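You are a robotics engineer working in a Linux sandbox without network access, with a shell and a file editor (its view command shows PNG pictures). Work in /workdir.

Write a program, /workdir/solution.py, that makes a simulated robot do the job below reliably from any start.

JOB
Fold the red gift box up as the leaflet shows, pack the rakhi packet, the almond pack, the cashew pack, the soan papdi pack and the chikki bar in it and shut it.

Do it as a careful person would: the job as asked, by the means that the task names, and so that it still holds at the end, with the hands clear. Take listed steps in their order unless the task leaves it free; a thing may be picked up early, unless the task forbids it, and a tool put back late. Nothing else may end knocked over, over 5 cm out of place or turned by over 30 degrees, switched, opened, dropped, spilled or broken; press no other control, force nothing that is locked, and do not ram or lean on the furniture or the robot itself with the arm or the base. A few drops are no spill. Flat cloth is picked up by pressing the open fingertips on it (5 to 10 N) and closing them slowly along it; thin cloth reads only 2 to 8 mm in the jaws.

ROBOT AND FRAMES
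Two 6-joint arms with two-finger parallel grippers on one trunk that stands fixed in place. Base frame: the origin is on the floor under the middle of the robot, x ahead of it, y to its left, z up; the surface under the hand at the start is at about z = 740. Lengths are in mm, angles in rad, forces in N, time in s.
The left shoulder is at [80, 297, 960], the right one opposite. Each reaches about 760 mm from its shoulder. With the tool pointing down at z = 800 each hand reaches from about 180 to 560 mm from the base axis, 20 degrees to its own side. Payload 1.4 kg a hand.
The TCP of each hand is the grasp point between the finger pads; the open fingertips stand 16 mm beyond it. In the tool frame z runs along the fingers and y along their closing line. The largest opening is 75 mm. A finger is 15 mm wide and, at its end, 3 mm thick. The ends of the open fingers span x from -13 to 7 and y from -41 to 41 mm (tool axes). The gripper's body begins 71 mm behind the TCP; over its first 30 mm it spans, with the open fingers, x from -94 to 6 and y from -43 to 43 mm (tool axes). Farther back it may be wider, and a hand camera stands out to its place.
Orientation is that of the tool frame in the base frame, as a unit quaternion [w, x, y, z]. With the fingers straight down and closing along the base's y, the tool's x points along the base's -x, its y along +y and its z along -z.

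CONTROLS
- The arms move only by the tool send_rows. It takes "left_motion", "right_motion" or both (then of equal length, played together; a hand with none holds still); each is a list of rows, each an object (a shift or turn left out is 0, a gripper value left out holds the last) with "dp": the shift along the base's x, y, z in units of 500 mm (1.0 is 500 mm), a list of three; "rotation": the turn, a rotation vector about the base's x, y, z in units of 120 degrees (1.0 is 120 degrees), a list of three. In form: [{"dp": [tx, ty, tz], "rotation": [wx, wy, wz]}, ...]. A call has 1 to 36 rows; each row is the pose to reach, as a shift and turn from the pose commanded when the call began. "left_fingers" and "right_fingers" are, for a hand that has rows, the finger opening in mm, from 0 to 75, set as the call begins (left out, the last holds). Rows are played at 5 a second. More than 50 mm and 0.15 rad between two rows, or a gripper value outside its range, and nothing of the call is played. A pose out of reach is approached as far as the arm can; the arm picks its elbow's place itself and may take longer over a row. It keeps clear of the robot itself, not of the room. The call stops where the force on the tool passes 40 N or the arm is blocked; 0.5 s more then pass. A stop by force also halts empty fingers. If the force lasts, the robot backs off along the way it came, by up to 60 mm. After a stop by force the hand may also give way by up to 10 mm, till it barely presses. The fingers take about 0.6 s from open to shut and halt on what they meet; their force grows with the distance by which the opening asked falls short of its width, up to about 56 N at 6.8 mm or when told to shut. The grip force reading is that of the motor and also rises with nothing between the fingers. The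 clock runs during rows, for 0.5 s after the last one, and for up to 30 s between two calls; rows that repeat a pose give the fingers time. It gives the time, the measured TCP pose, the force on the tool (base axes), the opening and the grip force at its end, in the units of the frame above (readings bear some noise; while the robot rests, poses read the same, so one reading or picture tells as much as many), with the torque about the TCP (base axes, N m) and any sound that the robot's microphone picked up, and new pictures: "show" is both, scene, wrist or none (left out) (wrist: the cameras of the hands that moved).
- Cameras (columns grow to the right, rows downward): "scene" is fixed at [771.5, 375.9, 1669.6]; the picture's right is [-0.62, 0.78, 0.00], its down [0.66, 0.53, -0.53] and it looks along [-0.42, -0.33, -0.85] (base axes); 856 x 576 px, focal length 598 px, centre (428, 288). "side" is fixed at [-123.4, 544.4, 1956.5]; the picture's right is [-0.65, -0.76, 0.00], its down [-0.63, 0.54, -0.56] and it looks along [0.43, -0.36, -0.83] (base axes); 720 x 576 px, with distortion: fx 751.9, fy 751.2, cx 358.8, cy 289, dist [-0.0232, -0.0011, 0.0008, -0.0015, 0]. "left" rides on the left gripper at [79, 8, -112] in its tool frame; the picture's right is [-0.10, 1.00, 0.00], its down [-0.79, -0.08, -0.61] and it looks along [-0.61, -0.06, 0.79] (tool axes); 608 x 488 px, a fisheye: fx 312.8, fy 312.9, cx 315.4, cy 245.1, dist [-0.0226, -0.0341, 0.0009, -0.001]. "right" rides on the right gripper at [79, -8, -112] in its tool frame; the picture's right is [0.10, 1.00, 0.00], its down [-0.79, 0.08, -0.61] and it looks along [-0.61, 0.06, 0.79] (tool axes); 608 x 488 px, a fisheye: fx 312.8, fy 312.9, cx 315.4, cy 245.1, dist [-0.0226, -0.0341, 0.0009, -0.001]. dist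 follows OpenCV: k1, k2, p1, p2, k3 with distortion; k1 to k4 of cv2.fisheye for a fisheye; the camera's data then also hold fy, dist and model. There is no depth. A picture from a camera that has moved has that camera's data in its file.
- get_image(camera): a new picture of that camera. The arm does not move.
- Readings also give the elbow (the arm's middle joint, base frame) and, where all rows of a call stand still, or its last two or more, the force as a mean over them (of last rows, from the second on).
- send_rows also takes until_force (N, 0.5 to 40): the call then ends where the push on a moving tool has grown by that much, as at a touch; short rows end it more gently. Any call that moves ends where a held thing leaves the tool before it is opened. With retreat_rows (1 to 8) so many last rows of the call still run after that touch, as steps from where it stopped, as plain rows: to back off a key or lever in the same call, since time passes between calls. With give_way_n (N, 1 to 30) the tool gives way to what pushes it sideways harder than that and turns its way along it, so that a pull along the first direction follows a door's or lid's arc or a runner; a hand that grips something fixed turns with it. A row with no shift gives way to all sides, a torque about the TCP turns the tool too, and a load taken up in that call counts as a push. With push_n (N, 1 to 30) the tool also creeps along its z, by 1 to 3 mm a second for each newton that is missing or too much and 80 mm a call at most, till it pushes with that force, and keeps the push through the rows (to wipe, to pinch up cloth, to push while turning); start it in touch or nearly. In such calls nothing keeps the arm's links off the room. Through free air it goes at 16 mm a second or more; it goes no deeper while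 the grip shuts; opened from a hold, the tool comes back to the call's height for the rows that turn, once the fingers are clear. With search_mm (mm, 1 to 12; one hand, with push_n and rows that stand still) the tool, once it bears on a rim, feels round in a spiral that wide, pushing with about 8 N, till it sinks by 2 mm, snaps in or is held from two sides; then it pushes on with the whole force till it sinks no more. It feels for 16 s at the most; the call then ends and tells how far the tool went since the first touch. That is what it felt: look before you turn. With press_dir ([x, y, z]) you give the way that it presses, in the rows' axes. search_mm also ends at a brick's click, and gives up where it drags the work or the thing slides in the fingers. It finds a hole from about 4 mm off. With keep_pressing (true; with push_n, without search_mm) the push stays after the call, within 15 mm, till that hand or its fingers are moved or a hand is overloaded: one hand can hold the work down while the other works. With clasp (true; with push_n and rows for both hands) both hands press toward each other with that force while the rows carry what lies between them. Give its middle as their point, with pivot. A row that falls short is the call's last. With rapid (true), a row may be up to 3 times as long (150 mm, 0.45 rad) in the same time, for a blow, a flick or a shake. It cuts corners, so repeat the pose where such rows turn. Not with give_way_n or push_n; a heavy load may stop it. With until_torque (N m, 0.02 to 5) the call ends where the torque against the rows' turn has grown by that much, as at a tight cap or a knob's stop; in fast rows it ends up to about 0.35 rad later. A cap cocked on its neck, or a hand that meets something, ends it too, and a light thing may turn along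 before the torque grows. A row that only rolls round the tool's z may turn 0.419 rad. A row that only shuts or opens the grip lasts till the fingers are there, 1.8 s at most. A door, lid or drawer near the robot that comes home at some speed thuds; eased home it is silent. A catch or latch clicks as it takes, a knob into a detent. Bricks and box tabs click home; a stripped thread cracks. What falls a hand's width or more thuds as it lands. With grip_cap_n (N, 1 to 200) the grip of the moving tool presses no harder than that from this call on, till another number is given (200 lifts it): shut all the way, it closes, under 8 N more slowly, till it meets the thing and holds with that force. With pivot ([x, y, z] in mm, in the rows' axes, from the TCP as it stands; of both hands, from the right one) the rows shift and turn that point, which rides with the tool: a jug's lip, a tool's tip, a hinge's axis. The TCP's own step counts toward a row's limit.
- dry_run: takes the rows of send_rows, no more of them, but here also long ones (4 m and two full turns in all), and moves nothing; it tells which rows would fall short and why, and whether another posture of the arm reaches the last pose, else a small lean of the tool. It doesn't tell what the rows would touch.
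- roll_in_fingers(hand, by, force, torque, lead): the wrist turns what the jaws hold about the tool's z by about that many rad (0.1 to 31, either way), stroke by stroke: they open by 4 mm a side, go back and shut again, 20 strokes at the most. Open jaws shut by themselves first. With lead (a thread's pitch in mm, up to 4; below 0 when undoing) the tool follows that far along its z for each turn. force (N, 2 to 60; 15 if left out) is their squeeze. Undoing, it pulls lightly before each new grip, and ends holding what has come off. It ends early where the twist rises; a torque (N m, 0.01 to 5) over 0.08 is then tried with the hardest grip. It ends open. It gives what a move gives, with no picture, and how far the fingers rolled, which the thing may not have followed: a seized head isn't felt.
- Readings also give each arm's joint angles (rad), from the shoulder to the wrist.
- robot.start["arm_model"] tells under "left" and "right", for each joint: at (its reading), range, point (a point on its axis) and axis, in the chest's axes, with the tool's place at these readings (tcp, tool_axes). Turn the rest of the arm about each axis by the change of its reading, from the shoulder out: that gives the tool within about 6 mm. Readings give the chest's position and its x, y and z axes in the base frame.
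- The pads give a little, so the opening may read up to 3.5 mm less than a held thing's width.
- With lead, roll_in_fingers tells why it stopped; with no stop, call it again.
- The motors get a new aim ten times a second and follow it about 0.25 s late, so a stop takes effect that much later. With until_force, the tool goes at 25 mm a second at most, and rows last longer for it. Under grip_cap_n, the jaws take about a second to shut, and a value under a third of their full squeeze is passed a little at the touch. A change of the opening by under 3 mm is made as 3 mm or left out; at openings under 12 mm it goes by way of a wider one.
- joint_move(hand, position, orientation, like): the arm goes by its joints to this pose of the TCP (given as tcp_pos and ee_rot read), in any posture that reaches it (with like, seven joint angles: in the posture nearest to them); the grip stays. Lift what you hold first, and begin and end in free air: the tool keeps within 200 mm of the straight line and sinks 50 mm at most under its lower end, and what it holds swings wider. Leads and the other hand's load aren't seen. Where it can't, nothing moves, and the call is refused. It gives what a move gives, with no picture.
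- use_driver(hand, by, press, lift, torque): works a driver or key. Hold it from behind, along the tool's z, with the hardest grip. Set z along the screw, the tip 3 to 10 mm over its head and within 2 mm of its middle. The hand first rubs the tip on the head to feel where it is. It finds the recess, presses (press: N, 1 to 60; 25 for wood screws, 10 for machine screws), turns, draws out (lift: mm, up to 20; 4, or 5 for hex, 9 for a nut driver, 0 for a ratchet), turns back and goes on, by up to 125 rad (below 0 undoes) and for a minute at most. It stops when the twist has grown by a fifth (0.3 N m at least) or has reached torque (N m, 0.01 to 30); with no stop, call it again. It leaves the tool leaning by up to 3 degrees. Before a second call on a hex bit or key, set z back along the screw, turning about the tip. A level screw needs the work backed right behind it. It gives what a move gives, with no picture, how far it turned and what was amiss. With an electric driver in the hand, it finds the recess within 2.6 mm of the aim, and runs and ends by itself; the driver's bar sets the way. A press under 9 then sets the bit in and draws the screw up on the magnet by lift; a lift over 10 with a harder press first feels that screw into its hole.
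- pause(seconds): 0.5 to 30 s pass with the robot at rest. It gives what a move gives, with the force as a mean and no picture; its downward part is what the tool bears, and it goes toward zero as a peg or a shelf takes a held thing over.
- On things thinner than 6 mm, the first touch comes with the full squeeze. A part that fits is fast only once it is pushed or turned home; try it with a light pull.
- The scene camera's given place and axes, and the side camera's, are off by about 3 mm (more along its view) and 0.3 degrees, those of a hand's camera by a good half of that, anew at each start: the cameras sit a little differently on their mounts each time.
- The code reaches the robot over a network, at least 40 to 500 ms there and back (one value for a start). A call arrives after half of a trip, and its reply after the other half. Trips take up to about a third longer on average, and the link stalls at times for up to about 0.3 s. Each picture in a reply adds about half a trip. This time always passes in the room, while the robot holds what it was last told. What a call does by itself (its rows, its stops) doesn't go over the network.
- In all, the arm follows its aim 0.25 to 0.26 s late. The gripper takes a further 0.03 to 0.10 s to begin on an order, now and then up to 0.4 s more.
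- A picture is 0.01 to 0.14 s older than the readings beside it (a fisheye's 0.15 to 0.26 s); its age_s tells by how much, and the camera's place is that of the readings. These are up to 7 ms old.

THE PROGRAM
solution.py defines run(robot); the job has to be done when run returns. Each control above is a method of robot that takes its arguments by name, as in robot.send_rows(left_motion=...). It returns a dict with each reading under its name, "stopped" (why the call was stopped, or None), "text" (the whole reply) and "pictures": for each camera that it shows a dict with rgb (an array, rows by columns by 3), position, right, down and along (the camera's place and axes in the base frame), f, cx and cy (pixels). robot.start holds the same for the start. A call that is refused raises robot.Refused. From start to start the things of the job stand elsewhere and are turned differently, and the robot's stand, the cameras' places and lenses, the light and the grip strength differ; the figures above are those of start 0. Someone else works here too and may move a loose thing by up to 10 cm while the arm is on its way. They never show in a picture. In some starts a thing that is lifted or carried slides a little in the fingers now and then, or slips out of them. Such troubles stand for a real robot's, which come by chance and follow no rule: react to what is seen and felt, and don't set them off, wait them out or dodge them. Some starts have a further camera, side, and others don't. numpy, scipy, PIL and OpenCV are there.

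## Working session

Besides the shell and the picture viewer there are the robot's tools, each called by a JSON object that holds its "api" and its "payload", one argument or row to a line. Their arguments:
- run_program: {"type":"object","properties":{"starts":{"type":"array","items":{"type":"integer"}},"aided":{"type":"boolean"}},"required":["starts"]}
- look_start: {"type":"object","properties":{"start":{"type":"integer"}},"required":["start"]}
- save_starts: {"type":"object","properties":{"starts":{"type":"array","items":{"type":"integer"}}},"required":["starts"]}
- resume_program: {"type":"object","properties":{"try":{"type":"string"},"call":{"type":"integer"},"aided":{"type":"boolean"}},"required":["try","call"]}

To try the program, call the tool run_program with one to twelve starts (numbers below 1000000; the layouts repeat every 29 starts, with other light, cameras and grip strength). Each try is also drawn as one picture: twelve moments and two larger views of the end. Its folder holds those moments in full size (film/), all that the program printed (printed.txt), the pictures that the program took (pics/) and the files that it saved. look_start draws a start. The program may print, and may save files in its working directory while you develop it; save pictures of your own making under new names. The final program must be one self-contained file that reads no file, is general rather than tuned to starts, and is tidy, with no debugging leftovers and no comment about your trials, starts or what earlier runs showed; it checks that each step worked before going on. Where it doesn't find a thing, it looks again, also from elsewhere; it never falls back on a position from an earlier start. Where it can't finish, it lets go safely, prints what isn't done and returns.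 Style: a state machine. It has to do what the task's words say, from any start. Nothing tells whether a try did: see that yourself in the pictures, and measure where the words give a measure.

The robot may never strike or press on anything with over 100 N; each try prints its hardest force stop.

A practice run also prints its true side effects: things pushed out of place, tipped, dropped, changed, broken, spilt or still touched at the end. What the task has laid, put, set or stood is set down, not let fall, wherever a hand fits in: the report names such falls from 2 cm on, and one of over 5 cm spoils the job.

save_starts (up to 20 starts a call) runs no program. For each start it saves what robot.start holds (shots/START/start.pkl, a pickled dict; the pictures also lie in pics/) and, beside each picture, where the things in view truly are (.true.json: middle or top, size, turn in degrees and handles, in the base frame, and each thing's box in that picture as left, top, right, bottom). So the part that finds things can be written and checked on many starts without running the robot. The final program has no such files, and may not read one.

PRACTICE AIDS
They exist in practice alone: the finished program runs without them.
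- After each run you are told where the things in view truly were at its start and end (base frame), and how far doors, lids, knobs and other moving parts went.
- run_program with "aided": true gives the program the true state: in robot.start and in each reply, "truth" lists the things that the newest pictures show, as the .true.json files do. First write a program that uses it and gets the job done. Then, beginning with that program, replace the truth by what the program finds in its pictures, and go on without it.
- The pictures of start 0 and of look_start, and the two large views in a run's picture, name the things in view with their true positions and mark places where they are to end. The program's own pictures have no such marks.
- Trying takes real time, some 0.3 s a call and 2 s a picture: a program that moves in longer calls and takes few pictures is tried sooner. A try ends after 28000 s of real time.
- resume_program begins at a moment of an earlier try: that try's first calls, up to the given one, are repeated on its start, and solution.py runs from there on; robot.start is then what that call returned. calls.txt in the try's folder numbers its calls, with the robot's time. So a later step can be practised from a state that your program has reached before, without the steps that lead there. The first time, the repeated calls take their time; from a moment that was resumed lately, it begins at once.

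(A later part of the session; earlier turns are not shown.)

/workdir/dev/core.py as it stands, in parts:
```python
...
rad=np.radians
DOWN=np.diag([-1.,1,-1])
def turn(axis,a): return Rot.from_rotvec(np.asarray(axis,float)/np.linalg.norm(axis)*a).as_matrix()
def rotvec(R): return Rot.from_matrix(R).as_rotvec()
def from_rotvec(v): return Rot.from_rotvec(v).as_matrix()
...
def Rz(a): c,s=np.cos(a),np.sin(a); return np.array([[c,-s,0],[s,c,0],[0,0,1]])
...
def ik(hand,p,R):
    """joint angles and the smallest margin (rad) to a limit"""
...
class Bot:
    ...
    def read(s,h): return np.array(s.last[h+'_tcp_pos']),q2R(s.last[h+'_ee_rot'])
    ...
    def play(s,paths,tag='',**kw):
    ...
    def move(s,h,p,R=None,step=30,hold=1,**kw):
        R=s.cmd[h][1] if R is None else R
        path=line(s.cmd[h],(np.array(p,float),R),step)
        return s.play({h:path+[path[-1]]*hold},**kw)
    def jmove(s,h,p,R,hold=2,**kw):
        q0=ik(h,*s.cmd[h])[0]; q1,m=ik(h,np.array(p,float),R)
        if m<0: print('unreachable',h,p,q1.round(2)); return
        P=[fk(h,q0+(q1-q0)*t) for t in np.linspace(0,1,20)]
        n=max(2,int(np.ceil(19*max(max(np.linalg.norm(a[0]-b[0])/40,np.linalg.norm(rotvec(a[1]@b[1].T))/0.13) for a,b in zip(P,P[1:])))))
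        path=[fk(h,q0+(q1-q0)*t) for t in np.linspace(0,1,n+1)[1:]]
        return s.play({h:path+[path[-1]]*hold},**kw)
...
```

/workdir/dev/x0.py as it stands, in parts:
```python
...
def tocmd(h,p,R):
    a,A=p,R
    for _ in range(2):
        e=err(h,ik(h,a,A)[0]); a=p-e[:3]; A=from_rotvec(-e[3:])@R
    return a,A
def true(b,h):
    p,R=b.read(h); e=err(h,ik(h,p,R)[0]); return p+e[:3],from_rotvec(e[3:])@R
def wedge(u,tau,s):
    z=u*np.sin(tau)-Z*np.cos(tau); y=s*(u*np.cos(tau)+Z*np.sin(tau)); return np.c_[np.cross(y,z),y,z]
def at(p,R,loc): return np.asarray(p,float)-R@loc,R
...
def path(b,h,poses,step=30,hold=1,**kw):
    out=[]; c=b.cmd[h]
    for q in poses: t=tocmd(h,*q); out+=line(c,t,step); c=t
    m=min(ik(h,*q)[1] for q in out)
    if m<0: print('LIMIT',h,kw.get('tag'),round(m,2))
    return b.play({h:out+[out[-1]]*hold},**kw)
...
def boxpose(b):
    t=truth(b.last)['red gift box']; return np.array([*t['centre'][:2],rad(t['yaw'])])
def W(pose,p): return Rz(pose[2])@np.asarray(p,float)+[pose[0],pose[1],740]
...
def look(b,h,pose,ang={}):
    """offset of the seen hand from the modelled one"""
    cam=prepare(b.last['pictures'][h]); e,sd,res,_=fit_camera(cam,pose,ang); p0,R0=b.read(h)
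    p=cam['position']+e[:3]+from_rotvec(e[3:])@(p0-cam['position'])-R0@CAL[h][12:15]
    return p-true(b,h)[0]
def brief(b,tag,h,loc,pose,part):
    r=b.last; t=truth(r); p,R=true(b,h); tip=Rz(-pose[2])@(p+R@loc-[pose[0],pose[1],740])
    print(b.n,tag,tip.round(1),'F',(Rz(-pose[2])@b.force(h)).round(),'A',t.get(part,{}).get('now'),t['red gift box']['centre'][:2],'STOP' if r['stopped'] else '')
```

```bash
cd /workdir; ls; ls dev; wc -l dev/*.py; cat dev/core.py
```

```text
__pycache__
dev
pics
runs
shots
solution.py
start0
a1.py
a2.py
a3.py
a4.py
a5.py
a6.py
a7.py
a8.py
blank_avg.npy
build.sh
cal12.pkl
carton.py
core.py
e1.py
e2.py
e3.py
e4.py
geo.py
kin.py
lg.py
rect.py
x0.py
   14 dev/a1.py
   36 dev/a2.py
   18 dev/a3.py
   13 dev/a4.py
   49 dev/a5.py
   15 dev/a6.py
   17 dev/a7.py
   44 dev/a8.py
  113 dev/carton.py
   83 dev/core.py
   22 dev/e1.py
   13 dev/e2.py
   21 dev/e3.py
   28 dev/e4.py
   35 dev/geo.py
   19 dev/kin.py
   20 dev/lg.py
   40 dev/rect.py
   37 dev/x0.py
  637 total
import numpy as np, cv2, pickle, os
from scipy.spatial.transform import Rotation as Rot
HANDS=('left','right'); SIDE={'left':1,'right':-1}
X,Y,Z=np.eye(3)
rad=np.radians
DOWN=np.diag([-1.,1,-1])
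def turn(axis,a): return Rot.from_rotvec(np.asarray(axis,float)/np.linalg.norm(axis)*a).as_matrix()
def rotvec(R): return Rot.from_matrix(R).as_rotvec()
def from_rotvec(v): return Rot.from_rotvec(v).as_matrix()
def q2R(q): return Rot.from_quat([q[1],q[2],q[3],q[0]]).as_matrix()
def Rz(a): c,s=np.cos(a),np.sin(a); return np.array([[c,-s,0],[s,c,0],[0,0,1]])
def Ry(a): c,s=np.cos(a),np.sin(a); return np.array([[c,0,s],[0,1,0],[-s,0,c]])
def Rx(a): c,s=np.cos(a),np.sin(a); return np.array([[1,0,0],[0,c,-s],[0,s,c]])
TOOL0=np.array([[0.,0,1],[0,1,0],[-1,0,0]])
WRIST=np.array([44.,0,166.3])
LO=np.array([-2.5,-1.536,-1.536,-1.536,-1.536,-2.059]); HI=np.array([2.5,2.059,1.483,1.536,1.536,2.059])
def canon(hand,q):
    s=SIDE[hand]; return np.array([-s*q[0],q[1],q[3]-np.pi/2,q[4],s*(q[5]-np.pi/2),-s*q[6]])
def chain(hand,q):
    R=Rz(q[0]); b=np.array([60.,300*SIDE[hand],960]); sh=b+R@[20,0,0]; ax=[Z,R[:,1],R[:,1],R[:,1]]
    R=R@Ry(q[1]); el=sh+R@[0,0,264]
    R=R@Ry(q[2]); w1=el+R@[245,0,60]
    R=R@Ry(q[3]); w=w1+R@[74,0,0]; ax.append(R[:,2])
    R=R@Rz(q[4]); ax.append(R[:,0]); R=R@Rx(q[5])@TOOL0
    return w+R@WRIST,R,np.array([b,sh,el,w1,w,w]),np.array(ax)
def fk(hand,q): return chain(hand,q)[:2]
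def ik(hand,p,R):
    """joint angles and the smallest margin (rad) to a limit"""
    w=p-R@WRIST-[60,300*SIDE[hand],960]; a=np.arctan2(w[1],w[0])
    M=Rz(-a)@R@TOOL0.T
    q4=np.arcsin(np.clip(M[1,0],-1,1)); pitch=np.arctan2(-M[2,0],M[0,0]); q5=np.arctan2(-M[1,2],M[1,1])
    r=np.hypot(w[0],w[1])-20-74*np.cos(pitch); z=w[2]+74*np.sin(pitch)
    L=np.hypot(245,60); d=np.hypot(r,z); c=(d*d-264**2-L*L)/(2*264*L)
    e=np.arccos(np.clip(c,-1,1)); q1=np.arctan2(r,z)-np.arctan2(L*np.sin(e),264+L*np.cos(e))
    q2=e-np.arctan2(245,60)
    q=np.array([a,q1,q2,pitch-q1-q2,q4,q5])
    m=min(np.min(q-LO),np.min(HI-q),(264+L-6-d)/100)
    return q,m
def line(a,b,step=30,ang=0.11,least=1):
    d=b[0]-a[0]; rv=rotvec(b[1]@a[1].T)
    n=max(least,int(np.ceil(max(np.linalg.norm(d)/step,np.linalg.norm(rv)/ang))))
    return [(a[0]+d*i/n,from_rotvec(rv*i/n)@a[1]) for i in range(1,n+1)]
class Bot:
    def __init__(s,robot):
        s.robot=robot; s.last=robot.start; s.log=[]; s.n=0
        s.cmd={h:s.read(h) for h in HANDS}
        s.record('start',{},robot.start)
    def record(s,tag,kw,r):
        d={k:v for k,v in r.items() if k!='pictures'}
        d['pictures']={c:{**p,'rgb':cv2.imencode('.png',p['rgb'])[1]} for c,p in (r.get('pictures') or {}).items()}
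        d['tag']=tag; d['kw']={k:v for k,v in kw.items() if 'motion' not in k}; d['cmd']=dict(s.cmd); d['n']=s.n
        with open('log.pkl','ab') as f: pickle.dump(d,f)
    def read(s,h): return np.array(s.last[h+'_tcp_pos']),q2R(s.last[h+'_ee_rot'])
    def force(s,h): return np.array(s.last.get(h+'_mean force',s.last[h+'_contact_force']))
    def play(s,paths,tag='',**kw):
        n=max(map(len,paths.values())); paths={h:list(p)+[p[-1]]*(n-len(p)) for h,p in paths.items()}
        for i in range(0,n,36):
            k=dict(kw)
            if i+36<n: k.pop('show',None)
            for h,p in paths.items():
                p0,R0=s.cmd[h]
                k[h+'_motion']=[{'dp':((a-p0)/500).tolist(),'rotation':(rotvec(R@R0.T)/rad(120)).tolist()} for a,R in p[i:i+36]]
            r=s.last=s.robot.send_rows(**k); s.n+=1
            short=[l for l in r['text'].split('\n') if 'out of reach' in l]
            if short: print(s.n,tag,short[0][:200])
            for h,p in paths.items(): s.cmd[h]=s.read(h) if r['stopped'] or any(l.startswith(h) for l in short) else p[i:i+36][-1]
            s.record(tag,k,r)
            if r['stopped']: break
        return r
    def move(s,h,p,R=None,step=30,hold=1,**kw):
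        R=s.cmd[h][1] if R is None else R
        path=line(s.cmd[h],(np.array(p,float),R),step)
        return s.play({h:path+[path[-1]]*hold},**kw)
    def jmove(s,h,p,R,hold=2,**kw):
        q0=ik(h,*s.cmd[h])[0]; q1,m=ik(h,np.array(p,float),R)
        if m<0: print('unreachable',h,p,q1.round(2)); return
        P=[fk(h,q0+(q1-q0)*t) for t in np.linspace(0,1,20)]
        n=max(2,int(np.ceil(19*max(max(np.linalg.norm(a[0]-b[0])/40,np.linalg.norm(rotvec(a[1]@b[1].T))/0.13) for a,b in zip(P,P[1:])))))
        path=[fk(h,q0+(q1-q0)*t) for t in np.linspace(0,1,n+1)[1:]]
        return s.play({h:path+[path[-1]]*hold},**kw)
    def snap(s,c,tag=''):
        r=s.robot.get_image(camera=c); s.n+=1; s.record(tag,{},r); return r
def truth(r): return {x['name'].replace('red gift box ',''):x for x in (r['truth']['things'] if isinstance(r['truth'],dict) else r['truth'])}
```

```bash
cd /workdir; cat dev/geo.py dev/carton.py dev/lg.py dev/x0.py dev/build.sh
```

```text
import numpy as np, cv2
from scipy.spatial.transform import Rotation as Rot
def project(cam,P):
    P=np.atleast_2d(P)-np.asarray(cam['position'])
    M=np.array([cam['right'],cam['down'],cam['along']]); q=P@M.T
    fx=cam['f']; fy=cam.get('fy',fx); m=cam.get('model')
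    if m=='fisheye':
        r=np.hypot(q[:,0],q[:,1])+1e-9; t=np.arctan2(r,q[:,2]); k=cam['dist']
        d=t*(1+k[0]*t**2+k[1]*t**4+k[2]*t**6+k[3]*t**8)
        x,y=q[:,0]/r*d,q[:,1]/r*d
    else:
        x,y=q[:,0]/q[:,2],q[:,1]/q[:,2]
        if m:
            k1,k2,p1,p2,k3=cam['dist']; r2=x*x+y*y; s=1+k1*r2+k2*r2**2+k3*r2**3
            x,y=x*s+2*p1*x*y+p2*(r2+2*x*x),y*s+p1*(r2+2*y*y)+2*p2*x*y
    return np.c_[fx*x+cam['cx'],fy*y+cam['cy']]
def rays(cam,uv):
    uv=np.atleast_2d(uv).astype(float); fx=cam['f']; fy=cam.get('fy',fx); m=cam.get('model')
    x=(uv[:,0]-cam['cx'])/fx; y=(uv[:,1]-cam['cy'])/fy
    if m=='fisheye':
        d=np.hypot(x,y)+1e-9; t=d.copy(); k=cam['dist']
        for _ in range(20): t=d/(1+k[0]*t**2+k[1]*t**4+k[2]*t**6+k[3]*t**8)
        q=np.c_[x/d*np.sin(t),y/d*np.sin(t),np.cos(t)]
    else:
        if m:
            p=cv2.undistortPoints(np.c_[x,y].reshape(-1,1,2),np.eye(3),np.asarray(cam['dist'],float)).reshape(-1,2); x,y=p.T
        q=np.c_[x,y,np.ones_like(x)]; q/=np.linalg.norm(q,axis=1)[:,None]
    return q@np.array([cam['right'],cam['down'],cam['along']])
def hit(cam,uv,z=740):
    d=rays(cam,uv); p=np.asarray(cam['position']); return p+d*((z-p[2])/d[:,2])[:,None]
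def tri(obs):
    A=np.zeros((3,3)); b=np.zeros(3)
    for cam,uv in obs:
        d=rays(cam,uv)[0]; M=np.eye(3)-np.outer(d,d); A+=M; b+=M@np.asarray(cam['position'])
    return np.linalg.solve(A,b)
from core import *  #DEV
from geo import *  #DEV
TABLE=740.; THICK=2.8
def _both(half): return half+[(-x,y) for x,y in half[::-1]]
def _mirror(poly,s): return [(s*x,y) for x,y in poly]
# name: parent, outline on the flat blank, a point of the crease, the way from the crease to the free edge
PANELS={'floor':(None,_both([(101.5,-86.6),(101.5,86.5)]),None,None),
 'front':('floor',_both([(102.5,-139.7),(102.5,-86.6)]),(0,-86.6),(0,-1)),
 'top':('front',_both([(99,-146.4),(99.5,-139.7)]),(0,-139.7),(0,-1)),
 'inner':('top',_both([(39.5,-198.3),(40.5,-201.3),(71.5,-201.3),(72.5,-198.3),(96,-198.3),(99,-146.4)]),(0,-146.4),(0,-1)),
 'back':('floor',_both([(101.3,86.5),(101.3,139.5)]),(0,86.5),(0,1)),
 'lid':('back',_both([(97.2,139.5),(97.2,302.7)]),(0,139.5),(0,1)),
 'flap':('lid',_both([(93,302.7),(80.5,347.6)]),(0,302.7),(0,1))}
for _s,_n in((1,'+'),(-1,'-')):
    PANELS['side'+_n]=('floor',_mirror([(101.5,-83.3),(154.7,-83.3),(154.7,83.3),(101.5,83.3)],_s),(_s*101.5,0),(_s,0))
    for _e,_k in((-1,'fore'),(1,'aft')):
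        PANELS[_k+_n]=('side'+_n,[(_s*x,_e*y) for x,y in[(105,83.3),(152.8,83.3),(152.8,124),(143.3,143.6),(105,143.6)]],(0,_e*83.3),(0,_e))
    PANELS['wing'+_n]=('lid',_mirror([(97.2,146),(104,147.3),(112,152.3),(121,160.5),(131,174),(142.2,195),(142.2,278.5),(97.2,296.5)],_s),(_s*97.2,0),(_s,0))
NAMES=list(PANELS); FOLDS=NAMES[1:]
def frames(ang):
    """per panel (R,t): flat-blank coordinates (z=0 mid-card) to box coordinates"""
    F={'floor':(np.eye(3),np.array([0,0,THICK/2]))}
    for n in FOLDS:
        par,_,o,d=PANELS[n]; a=ang.get(n,0.); o=np.array([*o,0.])
        Q=Rx(a*d[1]) if d[1] else Ry(-a*d[0])
        R,t=F[par]; F[n]=(R@Q,t+R@(o-Q@o))
    return F
def _raster(poly,grow=0):
    m=np.zeros((1200,700),'u1'); cv2.fillPoly(m,[np.round((np.array(poly)+[175,220])*2*16).astype('i4')],1,shift=4); return m
MASKS={n:_raster(PANELS[n][1]) for n in NAMES}
def inside(n,P):
    i=np.round((P[:,0]+175)*2).astype(int); j=np.round((P[:,1]+220)*2).astype(int)
    ok=(i>=0)&(i<700)&(j>=0)&(j<1200); out=np.zeros(len(P),bool); out[ok]=MASKS[n][j[ok],i[ok]]>0; return out
def _edge_points(step=4.):
    rows=[]
    for k,n in enumerate(NAMES):
        poly=np.array(PANELS[n][1],float); area=np.sum(poly[:,0]*np.roll(poly[:,1],-1)-poly[:,1]*np.roll(poly[:,0],-1))
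        for a,b in zip(poly,np.roll(poly,-1,0)):
            L=np.linalg.norm(b-a); m=int(L/step)
            t=(b-a)/L; nrm=np.array([t[1],-t[0]])*np.sign(area)
            for s in (np.arange(m)+.5)/max(m,1): rows.append([k,*(a+(b-a)*s),*nrm])
    return np.array(rows)
EDGES=_edge_points(); EP=EDGES[:,0].astype(int)
def world_frames(pose,ang):
    B=Rz(pose[2]); o=np.array([pose[0],pose[1],TABLE])
    return {n:(B@R,o+B@t) for n,(R,t) in frames(ang).items()}
def first_hit(W,o,D):
    """for rays from o: distance to, and index of, the nearest panel"""
    best=np.full(len(D),np.inf); who=np.full(len(D),-1)
    for k,n in enumerate(NAMES):
        R,t=W[n]; oo=R.T@(o-t); dd=D@R; dz=np.where(abs(dd[:,2])<1e-6,1e-6,dd[:,2])
        for off in(-THICK/2,THICK/2):
            s=np.clip((off-oo[2])/dz,-1,1e4); ok=(s>0)&(s<best)&inside(n,oo+dd*s[:,None]); best[ok]=s[ok]; who[ok]=k
    return best,who
def moved(cam,d,centre=None):
    c=dict(cam); Q=from_rotvec(d[3:]); p=np.asarray(cam['position']); o=p if centre is None else centre
    c['position']=o+Q@(p-o)+d[:3]
    for k in('right','down','along'): c[k]=Q@cam[k]
    return c
def redness(rgb):
    f=rgb.astype('f4'); return (f[...,0]-np.maximum(f[...,1],f[...,2]))/(f[...,0]+12)
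def sample(img,uv): return cv2.remap(img,(uv[...,0]-.5).astype('f4'),(uv[...,1]-.5).astype('f4'),cv2.INTER_LINEAR)
def outline(W,cam):
    """silhouette points of the model against the room: local points, panel, pixel, outward pixel normal"""
    o=np.asarray(cam['position']); Rs=np.array([W[n][0] for n in NAMES])[EP]; ts=np.array([W[n][1] for n in NAMES])[EP]
    loc=np.c_[EDGES[:,1:3],np.zeros(len(EP))]; nl=np.c_[EDGES[:,3:5],np.zeros(len(EP))]
    v=np.einsum('nji,nj->ni',Rs,o-ts)-loc
    loc[:,2]=np.sign(v[:,2])*THICK/2*np.where((v*nl).sum(1)>0,-1,1)
    P=np.einsum('nij,nj->ni',Rs,loc)+ts; T=np.einsum('nij,nj->ni',Rs,np.cross(nl,Z)); N=np.einsum('nij,nj->ni',Rs,nl)
    uv=project(cam,P); t=project(cam,P+T)-uv; n=np.c_[t[:,1],-t[:,0]]; n/=np.linalg.norm(n,axis=1)[:,None]+1e-9
    n*=np.sign(((project(cam,P+N)-uv)*n).sum(1))[:,None]
    h,w=cam['rgb'].shape[:2]
    ok=(uv[:,0]>4)&(uv[:,0]<w-4)&(uv[:,1]>4)&(uv[:,1]<h-4)&((P-o)@cam['along']>20)
    for k in(2,5): ok&=first_hit(W,o,rays(cam,uv+k*n))[1]<0
    return loc[ok],EP[ok],uv[ok],n[ok]
def find_edges(cam,uv,n,reach):
    s=np.arange(-reach-4,reach+4.01,.5); pts=uv[:,None]+n[:,None]*s[None,:,None]
    red=sample(cam['red'],pts); col=sample(cam['smooth'],pts); blocked=sample(cam['blocked'],pts)>0
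    c=np.cumsum(np.clip((red-.12)/.2,0,1),1); m=len(s); i=np.arange(8,m-8)
    score=((c[:,i-1]-c[:,i-8])-(c[:,i+8]-c[:,i+1]))/7-.15*abs(s[i])/reach
    j=i[score.argmax(1)]; r=np.arange(len(uv)); good=score.max(1)>.45
    win=j[:,None]+np.arange(-8,9); good&=~blocked[r[:,None],win].any(1)
    prof=col[r[:,None],win]; a=prof[:,:3].mean(1); b=prof[:,-3:].mean(1)
    w=np.clip(((prof-b[:,None])*(a-b)[:,None]).sum(2)/(((a-b)**2).sum(1)[:,None]+1),0,1)
    d=s[j]+(w.sum(1)-8.5)*.5
    return uv+n*d[:,None],good
def prepare(cam,blocked=None):
    cam=dict(cam); f=cv2.GaussianBlur(cam['rgb'].astype('f4'),(0,0),.7); cam['smooth']=f; cam['red']=redness(f)
    b=np.zeros(f.shape[:2],'u1')
    if cam.get('model')=='fisheye':
        yy,xx=np.mgrid[:f.shape[0],:f.shape[1]]; b[np.hypot(xx-cam['cx'],yy-cam['cy'])>300]=1
        b[(f.max(2)<62)&(cam['red']<.15)&(yy>180)]=1
    cam['blocked']=b; return cam
def fit_camera(cam,pose,ang={},reaches=(40,25,12,6,3,3)):
    W=world_frames(pose,ang); d=np.zeros(6); sig=np.array([10,10,10,.08,.08,.08])
    for reach in reaches:
        loc,pan,uv,n=outline(W,moved(cam,d)); tgt,good=find_edges(cam,uv,n,reach)
        P=np.array([W[NAMES[k]][0]@l+W[NAMES[k]][1] for l,k in zip(loc[good],pan[good])]); tgt=tgt[good]; n=n[good]
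        f=lambda d:((project(moved(cam,d),P)-tgt)*n).sum(1)
        for _ in range(4):
            r=f(d); J=np.array([(f(d+e*sig*.01)-r)/.01 for e in np.eye(6)]).T
            w=1/(1+(r/max(.7,reach/4))**2)/max(1,reach/4)**2
            H=(J.T*w)@J+np.eye(6); d=d-np.linalg.solve(H,(J.T*w)@r+d/sig)*sig
    r=f(d); return d,np.sqrt(np.diag(np.linalg.inv(H)))*sig,r,(P,tgt,n)
def draw(cam,pose,ang,color=(0,255,255),im=None):
    W=world_frames(pose,ang); im=np.ascontiguousarray(cam['rgb']).copy() if im is None else im
    for n in NAMES:
        poly=np.array(PANELS[n][1],float); R,t=W[n]
        pts=np.vstack([a+(b-a)*np.linspace(0,1,8)[:,None] for a,b in zip(poly,np.roll(poly,-1,0))])
        P=np.c_[pts,np.zeros(len(pts))]@R.T+t
        if ((P-cam['position'])@cam['along']).min()<5: continue
        cv2.polylines(im,[np.round((project(cam,P)-.5)*16).astype('i4')],False,color,1,cv2.LINE_AA,4)
    return im
import sys,glob; sys.path.insert(0,'/workdir/dev')
from core import *
from geo import *
from PIL import Image
np.set_printoptions(precision=1,suppress=True,linewidth=220)
def rundir(n): return sorted(glob.glob(f'/workdir/runs/{int(n):03d}_*'))[0] if n is not None else sorted(glob.glob('/workdir/runs/*'))[-1]
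def load(n=None):
    L=[]
    with open(rundir(n)+'/log.pkl','rb') as f:
        while True:
            try: L.append(pickle.load(f))
            except EOFError: return L
def pic(d,c): p=dict(d['pictures'][c]); p['rgb']=cv2.imdecode(p['rgb'],1); return p
def sheet(ims,cols=3,scale=1,path='/tmp/a.png',gain=1):
    h=max(i.shape[0] for i in ims); w=max(i.shape[1] for i in ims)
    ims=[np.pad(i,((0,h-i.shape[0]),(0,w-i.shape[1]),(0,0))) for i in ims]; ims+=[ims[0]*0]*(-len(ims)%cols)
    g=np.vstack([np.hstack(ims[i:i+cols]) for i in range(0,len(ims),cols)])
    g=np.clip(g*float(gain),0,255).astype('u1')
    Image.fromarray(cv2.resize(g,None,fx=scale,fy=scale,interpolation=cv2.INTER_AREA)).save(path)
def label(im,t): im=np.ascontiguousarray(im); cv2.putText(im,str(t),(5,22),0,.7,(255,255,0),2); return im
CAL=pickle.load(open('/workdir/dev/cal12.pkl','rb'))
def skew(v): return np.array([[0,-v[2],v[1]],[v[2],0,-v[0]],[-v[1],v[0],0]])
def err(h,q):
    p,R,pts,ax=chain(h,q); J=np.array([np.r_[np.cross(a,p-o),a] for a,o in zip(ax,pts)]).T
    return np.hstack([J,np.r_[np.eye(3),np.zeros((3,3))],np.r_[-skew(p-pts[0]),np.eye(3)]])@CAL[h][:12]
def tocmd(h,p,R):
    a,A=p,R
    for _ in range(2):
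        e=err(h,ik(h,a,A)[0]); a=p-e[:3]; A=from_rotvec(-e[3:])@R
    return a,A
def true(b,h):
    p,R=b.read(h); e=err(h,ik(h,p,R)[0]); return p+e[:3],from_rotvec(e[3:])@R
def wedge(u,tau,s):
    z=u*np.sin(tau)-Z*np.cos(tau); y=s*(u*np.cos(tau)+Z*np.sin(tau)); return np.c_[np.cross(y,z),y,z]
def at(p,R,loc): return np.asarray(p,float)-R@loc,R
def best(h,p,Rs): return max(Rs,key=lambda R:ik(h,p,R)[1])
def path(b,h,poses,step=30,hold=1,**kw):
    out=[]; c=b.cmd[h]
    for q in poses: t=tocmd(h,*q); out+=line(c,t,step); c=t
    m=min(ik(h,*q)[1] for q in out)
    if m<0: print('LIMIT',h,kw.get('tag'),round(m,2))
    return b.play({h:out+[out[-1]]*hold},**kw)
def say(b,tag,h,loc,pose):
    r=b.last; t=truth(r); p,R=true(b,h); tip=Rz(-pose[2])@(p+R@loc-[pose[0],pose[1],740]); bx=t.get('red gift box')
    print(b.n,tag,'tip',tip.round(1),'F',(Rz(-pose[2])@b.force(h)).round(1),bx and (bx['centre'],bx['yaw']),{k:v['now'] for k,v in t.items() if abs(v.get('now',0))>1},r['stopped'] or '')
def boxpose(b):
    t=truth(b.last)['red gift box']; return np.array([*t['centre'][:2],rad(t['yaw'])])
def W(pose,p): return Rz(pose[2])@np.asarray(p,float)+[pose[0],pose[1],740]
TIP=np.array([1.,0,16])
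def look(b,h,pose,ang={}):
    """offset of the seen hand from the modelled one"""
    cam=prepare(b.last['pictures'][h]); e,sd,res,_=fit_camera(cam,pose,ang); p0,R0=b.read(h)
    p=cam['position']+e[:3]+from_rotvec(e[3:])@(p0-cam['position'])-R0@CAL[h][12:15]
    return p-true(b,h)[0]
def brief(b,tag,h,loc,pose,part):
    r=b.last; t=truth(r); p,R=true(b,h); tip=Rz(-pose[2])@(p+R@loc-[pose[0],pose[1],740])
    print(b.n,tag,tip.round(1),'F',(Rz(-pose[2])@b.force(h)).round(),'A',t.get(part,{}).get('now'),t['red gift box']['centre'][:2],'STOP' if r['stopped'] else '')
#!/bin/bash
cd /workdir; cat "${@/#/dev/}" | grep -v '#DEV' > solution.py; python3 -m py_compile solution.py && date
```

View /workdir/start0/pics/000_scene.png

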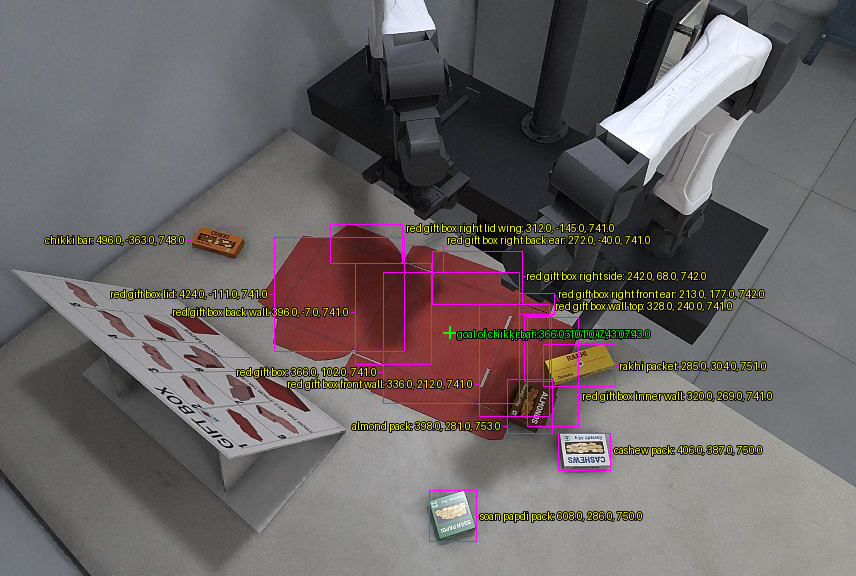

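```bash
cd /workdir; cat dev/e4.py dev/a8.py dev/a5.py; ls runs; ls runs/008_start12; cat shots/12/pics/*scene*.true.json | head -c 2500
```

```text
def trial(b,pose,h,hinge,d,L,tau,part,push,angs,pre=2):
    B=Rz(pose[2]); d=np.array([*d,0.]); hinge=np.array([*hinge,0.]); u=-B@d
    s=max((1,-1),key=lambda s:ik(h,*at(W(pose,hinge+d*L),wedge(u,tau,s),TIP))[1]); R=wedge(u,tau,s); loc=np.array([1,-37.5*s,16])
    off=np.zeros(3); P=lambda x,z,R=R:at(W(pose,hinge+d*x+Z*z)-off,R,loc)
    print('TAU',round(np.degrees(tau)),'push',push)
    b.jmove(h,*tocmd(h,*P(L+5,40)),right_fingers=75)
    path(b,h,[P(L+5,9)],step=8,hold=2,show='wrist'); off=look(b,h,pose); print('off',off.round(1))
    p,Rr=true(b,h); e=P(L+5,9)[0]-p; e[2]=0
    b.move(h,b.cmd[h][0]+e,hold=1)
    b.move(h,b.cmd[h][0]-25*Z,step=2,hold=0,until_force=3); brief(b,'touch',h,loc,pose,part)
    w=75-2*(5+push)/np.cos(tau); loc=np.array([1,-w/2*s,16])
    b.move(h,b.cmd[h][0]-Z*(pre+(75-w)/2*np.sin(tau)),step=(pre+(75-w)/2*np.sin(tau))/2+.01,hold=4,right_fingers=w,show='wrist'); brief(b,'close',h,loc,pose,part)
    c0=b.cmd[h][0]+Z*pre; prev=0
    for a in angs:
        ps=[(c0+B@(d*(L-2)*(np.cos(t)-1)+Z*(L-2)*np.sin(t)),b.cmd[h][1]) for t in rad(np.arange(prev+3,a+1,3))]; prev=a
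        b.play({h:ps+ps[-1:]}); brief(b,f'arc {a}',h,loc,pose,part)
    b.move(h,b.cmd[h][0]+B@d*50+Z*10,step=10,hold=2,show='wrist'); brief(b,'off',h,loc,pose,part)
    a=truth(b.last)[part]['now']
    if a>5:
        b.last=b.robot.pause(seconds=10); brief(b,'wait',h,loc,pose,part)
    return a
def run(robot):
    b=Bot(robot); pose=boxpose(b); B=Rz(pose[2])
    RL=Rz(rad(-50))@Ry(rad(-30))@DOWN
    b.jmove('left',*tocmd('left',*at(W(pose,(-20,170,40)),RL,TIP)),left_fingers=0)
    path(b,'left',[at(W(pose,(-20,170,-22)),RL,TIP)],step=8,hold=3); say(b,'hold','left',TIP,pose)
    for tau,push in((45,5),(25,4),(8,4),(8,8)):
        if trial(b,pose,'right',(97.2,240),(1,0),45,rad(tau),'right lid wing',push,(12,30,60))>5: break
from lg import *
from carton import *
from scipy.optimize import least_squares
np.set_printoptions(precision=2)
C=[]
for s in range(29):
    d=pickle.load(open(f'../shots/{s}/start.pkl','rb'))
    for h in HANDS:
        cam=prepare(d['pictures'][h]); p,R=fk(h,canon(h,d[h+'_joint angles'])); p=np.array(d[h+'_tcp_pos'])
        cam['position']=R.T@(cam['position']-p)
        for k in('right','down','along'): cam[k]=R.T@cam[k]
        C.append((h,cam,d[h+'_gripper_width']))
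ZO=np.array([14,0,-12,-25,-50.]); ZI=np.array([13,0,-15,-30.])
g0=np.r_[2.5,4.5,7,11,21, -7,-20,-35,-51, 6,-5]
def pts(g,w):
    P=[];T=[]
    lines=[np.c_[np.full(5,g[9]),w/2+g[:5],ZO],np.c_[g[5:9],np.full(4,w/2),ZI],np.array([[g[9]-2,w/2,16],[g[10]+2,w/2,16]]),np.array([[g[9],w/2+.6,16],[g[9],w/2+1.4,16]])]
    for l,m in zip(lines,(4,5,3,2)):
        for a,b in zip(l,l[1:]):
            for t in(np.arange(m)+.5)/m:
                for s in(1,-1): P.append((a+(b-a)*t)*[1,s,1]); T.append((b-a)*[1,s,1]/np.linalg.norm(b-a))
    return np.array(P),np.array(T)
def detect(cam,P,T,reach):
    uv=project(cam,P); t=project(cam,P+T)-uv; n=np.c_[t[:,1],-t[:,0]]; n/=np.linalg.norm(n,axis=1)[:,None]
    s=np.arange(-reach,reach+.01,.25); col=sample(cam['smooth'],uv[:,None]+n[:,None]*s[None,:,None])
    g=np.linalg.norm(col[:,4:]-col[:,:-4],axis=2); g=cv2.GaussianBlur(g,(5,1),1); j=g.argmax(1)
    return uv+n*s[2:-2][j][:,None],n,(g.max(1)>5)&(j>0)&(j<g.shape[1]-1)
E=np.zeros((len(C),6)); sig=np.r_[2,2,2,.003,.003,.003]; g=g0.copy()
for reach in(9,7,5,4,3,3):
    obs=[]
    for i,(h,cam,w) in enumerate(C):
        P,T=pts(g,w); t,n,ok=detect(moved(cam,E[i]),P,T,reach)
        f=lambda e:np.r_[2*((project(moved(cam,e),P)-t)*n).sum(1)[ok]]
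        for _ in range(4):
            r=f(E[i]); J=np.array([(f(E[i]+e*sig*.01)-r)/.01 for e in np.eye(6)]).T; wt=1/(1+(r/(reach/3))**2)
            E[i]-=np.linalg.solve((J.T*wt)@J+np.eye(6),(J.T*wt)@r+E[i]/sig)*sig
        obs.append((t,n,ok))
    for h in HANDS:
        m=np.array([c[0]==h for c in C]); mean=E[m].mean(0); E[m]-=mean*.7
    def rg(g): return np.concatenate([((project(moved(cam,e),pts(g,w)[0])-t)*n).sum(1)[ok] for (h,cam,w),e,(t,n,ok) in zip(C,E,obs)])
    g=least_squares(rg,g,loss='cauchy',f_scale=.7,max_nfev=4).x; print(reach,g,np.median(abs(rg(g))).round(2))
for h in HANDS:
    m=np.array([c[0]==h for c in C]); A=np.array([c[1]['position'] for c in C])[m]; print(h,E[m].mean(0),E[m].std(0),'rep',A.mean(0),A.std(0),'true',(A+E[m][:,:3]).std(0))
print(E[24:26])
from lg import *
from carton import *
np.set_printoptions(precision=2,suppress=True,linewidth=220)
def grav(h,q):
    p,R,pts,ax=chain(h,q)
    ms=[(1.5,(pts[1]+pts[2])/2,1),(1.0,(pts[2]+pts[3])/2,2),(.45,(pts[3]+pts[4])/2,3),(.4,pts[4]+R@[0,0,20],4),(.7,pts[4]+R@[5,0,90],5)]
    return np.array([sum(np.cross((c-pts[j])/1e3,[0,0,-9.81*m])@ax[j] for m,c,k in ms if k>=j) for j in range(6)])
def skew(v): return np.array([[0,-v[2],v[1]],[v[2],0,-v[0]],[-v[1],v[0],0]])
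data={h:[] for h in HANDS}
for run,ns in((4,range(0,53)),(5,(2,11))):
  L=load(run); r=L[0]
  for d in L:
    if 'time_s' in d: r=d
    if d['n'] not in ns: continue
    for h in HANDS:
        if h not in d['pictures']: continue
        cam=prepare(pic(d,h)); e,sd,res,(P,t,n)=fit_camera(cam,np.array([408,62,rad(-170)]))
        q=canon(h,r[h+'_joint angles']); p0,R0=fk(h,q)
        tip=cam['position']+e[:3]+from_rotvec(e[3:])@(p0-cam['position'])
        fr=np.r_[r[h+'_contact_force'],r[h+'_ft_torque']]
        data[h].append((q,np.r_[tip-p0,e[3:]],ik(h,*r['cmd'][h])[0]-q))
def feats(h,q,lag,mode):
    p,R,pts,ax=chain(h,q); J=np.array([np.r_[np.cross(a,p-o),a] for a,o in zip(ax,pts)]).T
    F=[];S=[]
    if 'o' in mode: F.append(J); S+=[.04]*6
    if 'T' in mode: F.append(np.r_[np.eye(3),np.zeros((3,3))]); S+=[10]*3
    if 'B' in mode: F.append(np.r_[-skew(p-pts[0]),np.eye(3)]); S+=[.02]*3
    if 't' in mode: F.append(np.r_[R,np.zeros((3,3))]); S+=[5]*3
    if 'r' in mode: F.append(np.r_[np.zeros((3,3)),R]); S+=[.02]*3
    if 'g' in mode: F.append(J*grav(h,q)); S+=[.01]*6
    if 's' in mode: F.append(J*(q-[0,.5,0,.8,0,0])); S+=[.02]*6
    if 'l' in mode: F.append(J*np.tanh(lag/.003)); S+=[.005]*6
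    if 'L' in mode: F.append(np.array([np.r_[(pts[i+1]-pts[i]),0,0,0] for i in(1,2,3)]).T); S+=[.02]*3
    return np.hstack(F)*S,np.array(S)
w=np.r_[[1/.8]*3,[1/rad(.15)]*3]
for mode in('o','oT','oB','otr','og','os','oL','oTB','oTl','oTg','oTs','oTtr','oTBtr','oTBgl','oTBgslL'):
  for h in HANDS:
    A=[feats(h,q,l,mode)[0]*w[:,None] for q,_,l in data[h]]; y=[e*w for _,e,_ in data[h]]; S=feats(h,*data[h][0][::2],mode)[1]
    E=[]
    for i in range(len(A)):
        a=np.vstack(A[:i]+A[i+1:]); x=np.linalg.solve(a.T@a+np.eye(a.shape[1]),a.T@np.concatenate(y[:i]+y[i+1:])); E.append((y[i]-A[i]@x)/w)
    r=np.sqrt(np.mean(np.square(E),0)); x=x*S
    print(mode,h[0],r[:3],np.degrees(r[3:]),np.where(S<1,np.degrees(x),x).round(1) if len(x)<20 else '')
mode='oTBtr'; out={}
for h in HANDS:
    a=np.vstack([feats(h,q,l,mode)[0]*w[:,None] for q,_,l in data[h]]); y=np.concatenate([e*w for _,e,_ in data[h]])
    S=feats(h,*data[h][0][::2],mode)[1]; k=np.r_[[1]*12,[(5/1.5)**2]*3,[(.02/.003)**2]*3]
    out[h]=np.linalg.solve(a.T@a+np.diag(k),a.T@y)*S; print(out[h])
pickle.dump(out,open('cal12.pkl','wb'))
003_start0
004_start12
005_start12
006_start12
007_start12
008_start12
calls.txt
film
film.png
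log.pkl
pics
printed.txt
solution.py
{"time_s": 0.0, "things": [{"name": "red gift box", "centre": [408.0, 62.0, 742.0], "size": [203.0, 173.0, 3.0], "yaw": -170.0, "tilt": 0, "foot_top_z": [740.0, 743.0], "box": [305, 259, 450, 375]}, {"name": "rakhi packet", "centre": [321.0, 450.0, 748.0], "size": [110.0, 40.0, 17.0], "yaw": -17.0, "tilt": 0, "foot_top_z": [740.0, 757.0], "box": [549, 388, 623, 443]}, {"name": "red gift box inside", "top": [408.0, 61.0, 743.0], "size": [176.0, 136.0], "yaw": -170.0}, {"name": "almond pack", "centre": [437.0, 437.0, 750.0], "size": [70.0, 50.0, 20.0], "yaw": -163.0, "tilt": 0, "foot_top_z": [740.0, 760.0], "box": [509, 430, 559, 489]}, {"name": "cashew pack", "centre": [535.0, 453.0, 750.0], "size": [70.0, 50.0, 20.0], "yaw": -93.0, "tilt": 0, "foot_top_z": [740.0, 760.0], "box": [468, 481, 530, 547]}, {"name": "soan papdi pack", "centre": [339.0, 312.0, 750.0], "size": [55.0, 55.0, 20.0], "yaw": -61.0, "tilt": 0, "foot_top_z": [740.0, 760.0], "box": [491, 349, 530, 389]}, {"name": "chikki bar", "centre": [442.0, -360.0, 748.0], "size": [90.0, 40.0, 17.0], "yaw": -114.0, "tilt": 0, "foot_top_z": [740.0, 757.0], "box": [220, 192, 247, 228]}, {"name": "red gift box inner wall", "centre": [377.0, 232.0, 742.0], "handles": [[373.0, 250.0, 742.0]], "moves": "turns", "axis": [0.98, 0.18, 0.0], "pivot": [381.0, 206.0, 742.0], "now": 0.0, "shut_open": [90.0, 0.0], "box": [413, 313, 501, 406]}, {"name": "red gift box right lid wing", "centre": [333.0, -180.0, 742.0], "handles": [[319.0, -195.0, 742.0]], "moves": "turns", "axis": [-0.18, 0.98, 0.0], "pivot": [352.0, -173.0, 741.0], "now": 0.0, "shut_open": [90.0, 0.0], "box": [297, 211, 354, 248]}, {"name": "red gift box lid flap", "centre": [466.0, -257.0, 742.0], "handles": [[469.0, -272.0, 741.0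]], "moves": "turns", "axis": [-0.98, -0.18, 0.0], "pivot": [462.0, -235.0, 742.0], "now": -0.0, "shut_open": [90.0, 0.0], "box": [214, 215, 291, 273]}, {"name": "red gift box wall top", "centre": [382.0, 203.0, 742.0], "moves": "turns", "axis": [0.98, 0.18, 0.0], "pivot": [383.0, 200.0, 742.0], "now": -0.0, "shut_open": [90.0, 0.0], "box": [410, 311, 477, 391]}, {"name": "red gift box front wall", "centre": [387.0, 174.0, 742.0], "moves": "turns", "axis": [0.98, 0.18, 0.0], "pivot": [392.0, 147.0, 742.0], "now": -0.0, "shut_open": [90.0, 0.0], "box": [383, 297, 475, 391]}, {"name": "red gift box right front ear", "centre": [262.0, 150.0, 742.0], "handles": [[262.0, 173.0, 742.0]], "moves": "turns", "axis": [0.98, 0.18, 0.0
```

```bash
cd /workdir; cat > dev/e5.py <<'E'
def pinch(b,pose,h,hinge,d,L,part,cap=8,press=15,leans=(10,20,30,40),gap=5,s=None):
    B=Rz(pose[2]); d=np.array([*d,0.]); hinge=np.array([*hinge,0.]); u=-B@d
    tau=rad(2.2)
    s=s or max((1,-1),key=lambda s:min(ik(h,*at(W(pose,hinge+d*L),wedge(u,t,s),np.array([1,-37.5*s,16])))[1] for t in (tau,-.4)))
    R=wedge(u,tau,s); loc=np.array([1,-37.5*s,16])
    off=np.zeros(3); P=lambda x,z,R=R:at(W(pose,hinge+d*x+Z*z)-off,R,loc)
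    fk_={h+'_fingers':75}
    b.jmove(h,*tocmd(h,*P(L+gap,70)),grip_cap_n=200,**fk_)
    path(b,h,[P(L+gap,14)],step=15,hold=2,show='wrist'); off=look(b,h,pose); print('off',off.round(1))
    p,Rr=true(b,h); e=P(L+gap,14)[0]-p; e[2]=0; print('e',e.round(1),np.degrees(B.T@rotvec(R@Rr.T)).round(1))
    b.move(h,b.cmd[h][0]+e,from_rotvec(rotvec(R@Rr.T))@b.cmd[h][1],hold=1)
    b.play({h:[b.cmd[h]]*12},push_n=press,press_dir=[0,0,-1],keep_pressing=True); brief(b,'touch',h,loc,pose,part); print(b.last['text'][:300])
    print('cmd-read',(b.cmd[h][0]-b.read(h)[0]).round(1), 'lean',np.degrees(B.T@rotvec(R@true(b,h)[1].T)).round(1))
    def br(tag):
        w=b.last[h+'_gripper_width']; p,Rr=true(b,h); brief(b,tag,h,np.array([1,-w/2*s,16]),pose,part)
        print('    w',w,'g',b.last[h+'_finger_force'],'inner',(B.T@(p+Rr@[1,w/2*s,16]-[*pose[:2],740])).round(1))
    b.play({h:[b.cmd[h]]*8},push_n=press,press_dir=[0,0,-1],keep_pressing=True,grip_cap_n=cap,show='wrist',**{h+'_fingers':0}); br('close')
    prev=0
    for a in leans:
        w=b.last[h+'_gripper_width']; p,Rc=b.cmd[h]; piv=p+Rc@[1,w/2*s,16]; ax=np.cross(B@d,Z)
        ps=[(piv+turn(ax,t)@(p-piv),turn(ax,t)@Rc) for t in rad(np.arange(2.5,a-prev+.1,2.5))]; prev=a
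        b.play({h:ps+ps[-1:]},push_n=press,press_dir=[0,0,-1],keep_pressing=True,show='wrist'); br(f'lean {a}')
    b.play({h:[b.cmd[h]]*4},**fk_); br('open')
    b.move(h,b.cmd[h][0]+Z*70,step=15,show='wrist'); br('up')
    b.last=b.robot.pause(seconds=10); br('wait')
def run(robot):
    b=Bot(robot); pose=boxpose(b)
    b.jmove('right',[250,-350,950],DOWN)
    pinch(b,pose,'left',(-101.5,-50),(-1,0),53.2,'left side')
E
cd dev; ./build.sh core.py geo.py carton.py x0.py e5.py
```

```text
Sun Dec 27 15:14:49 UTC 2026
```

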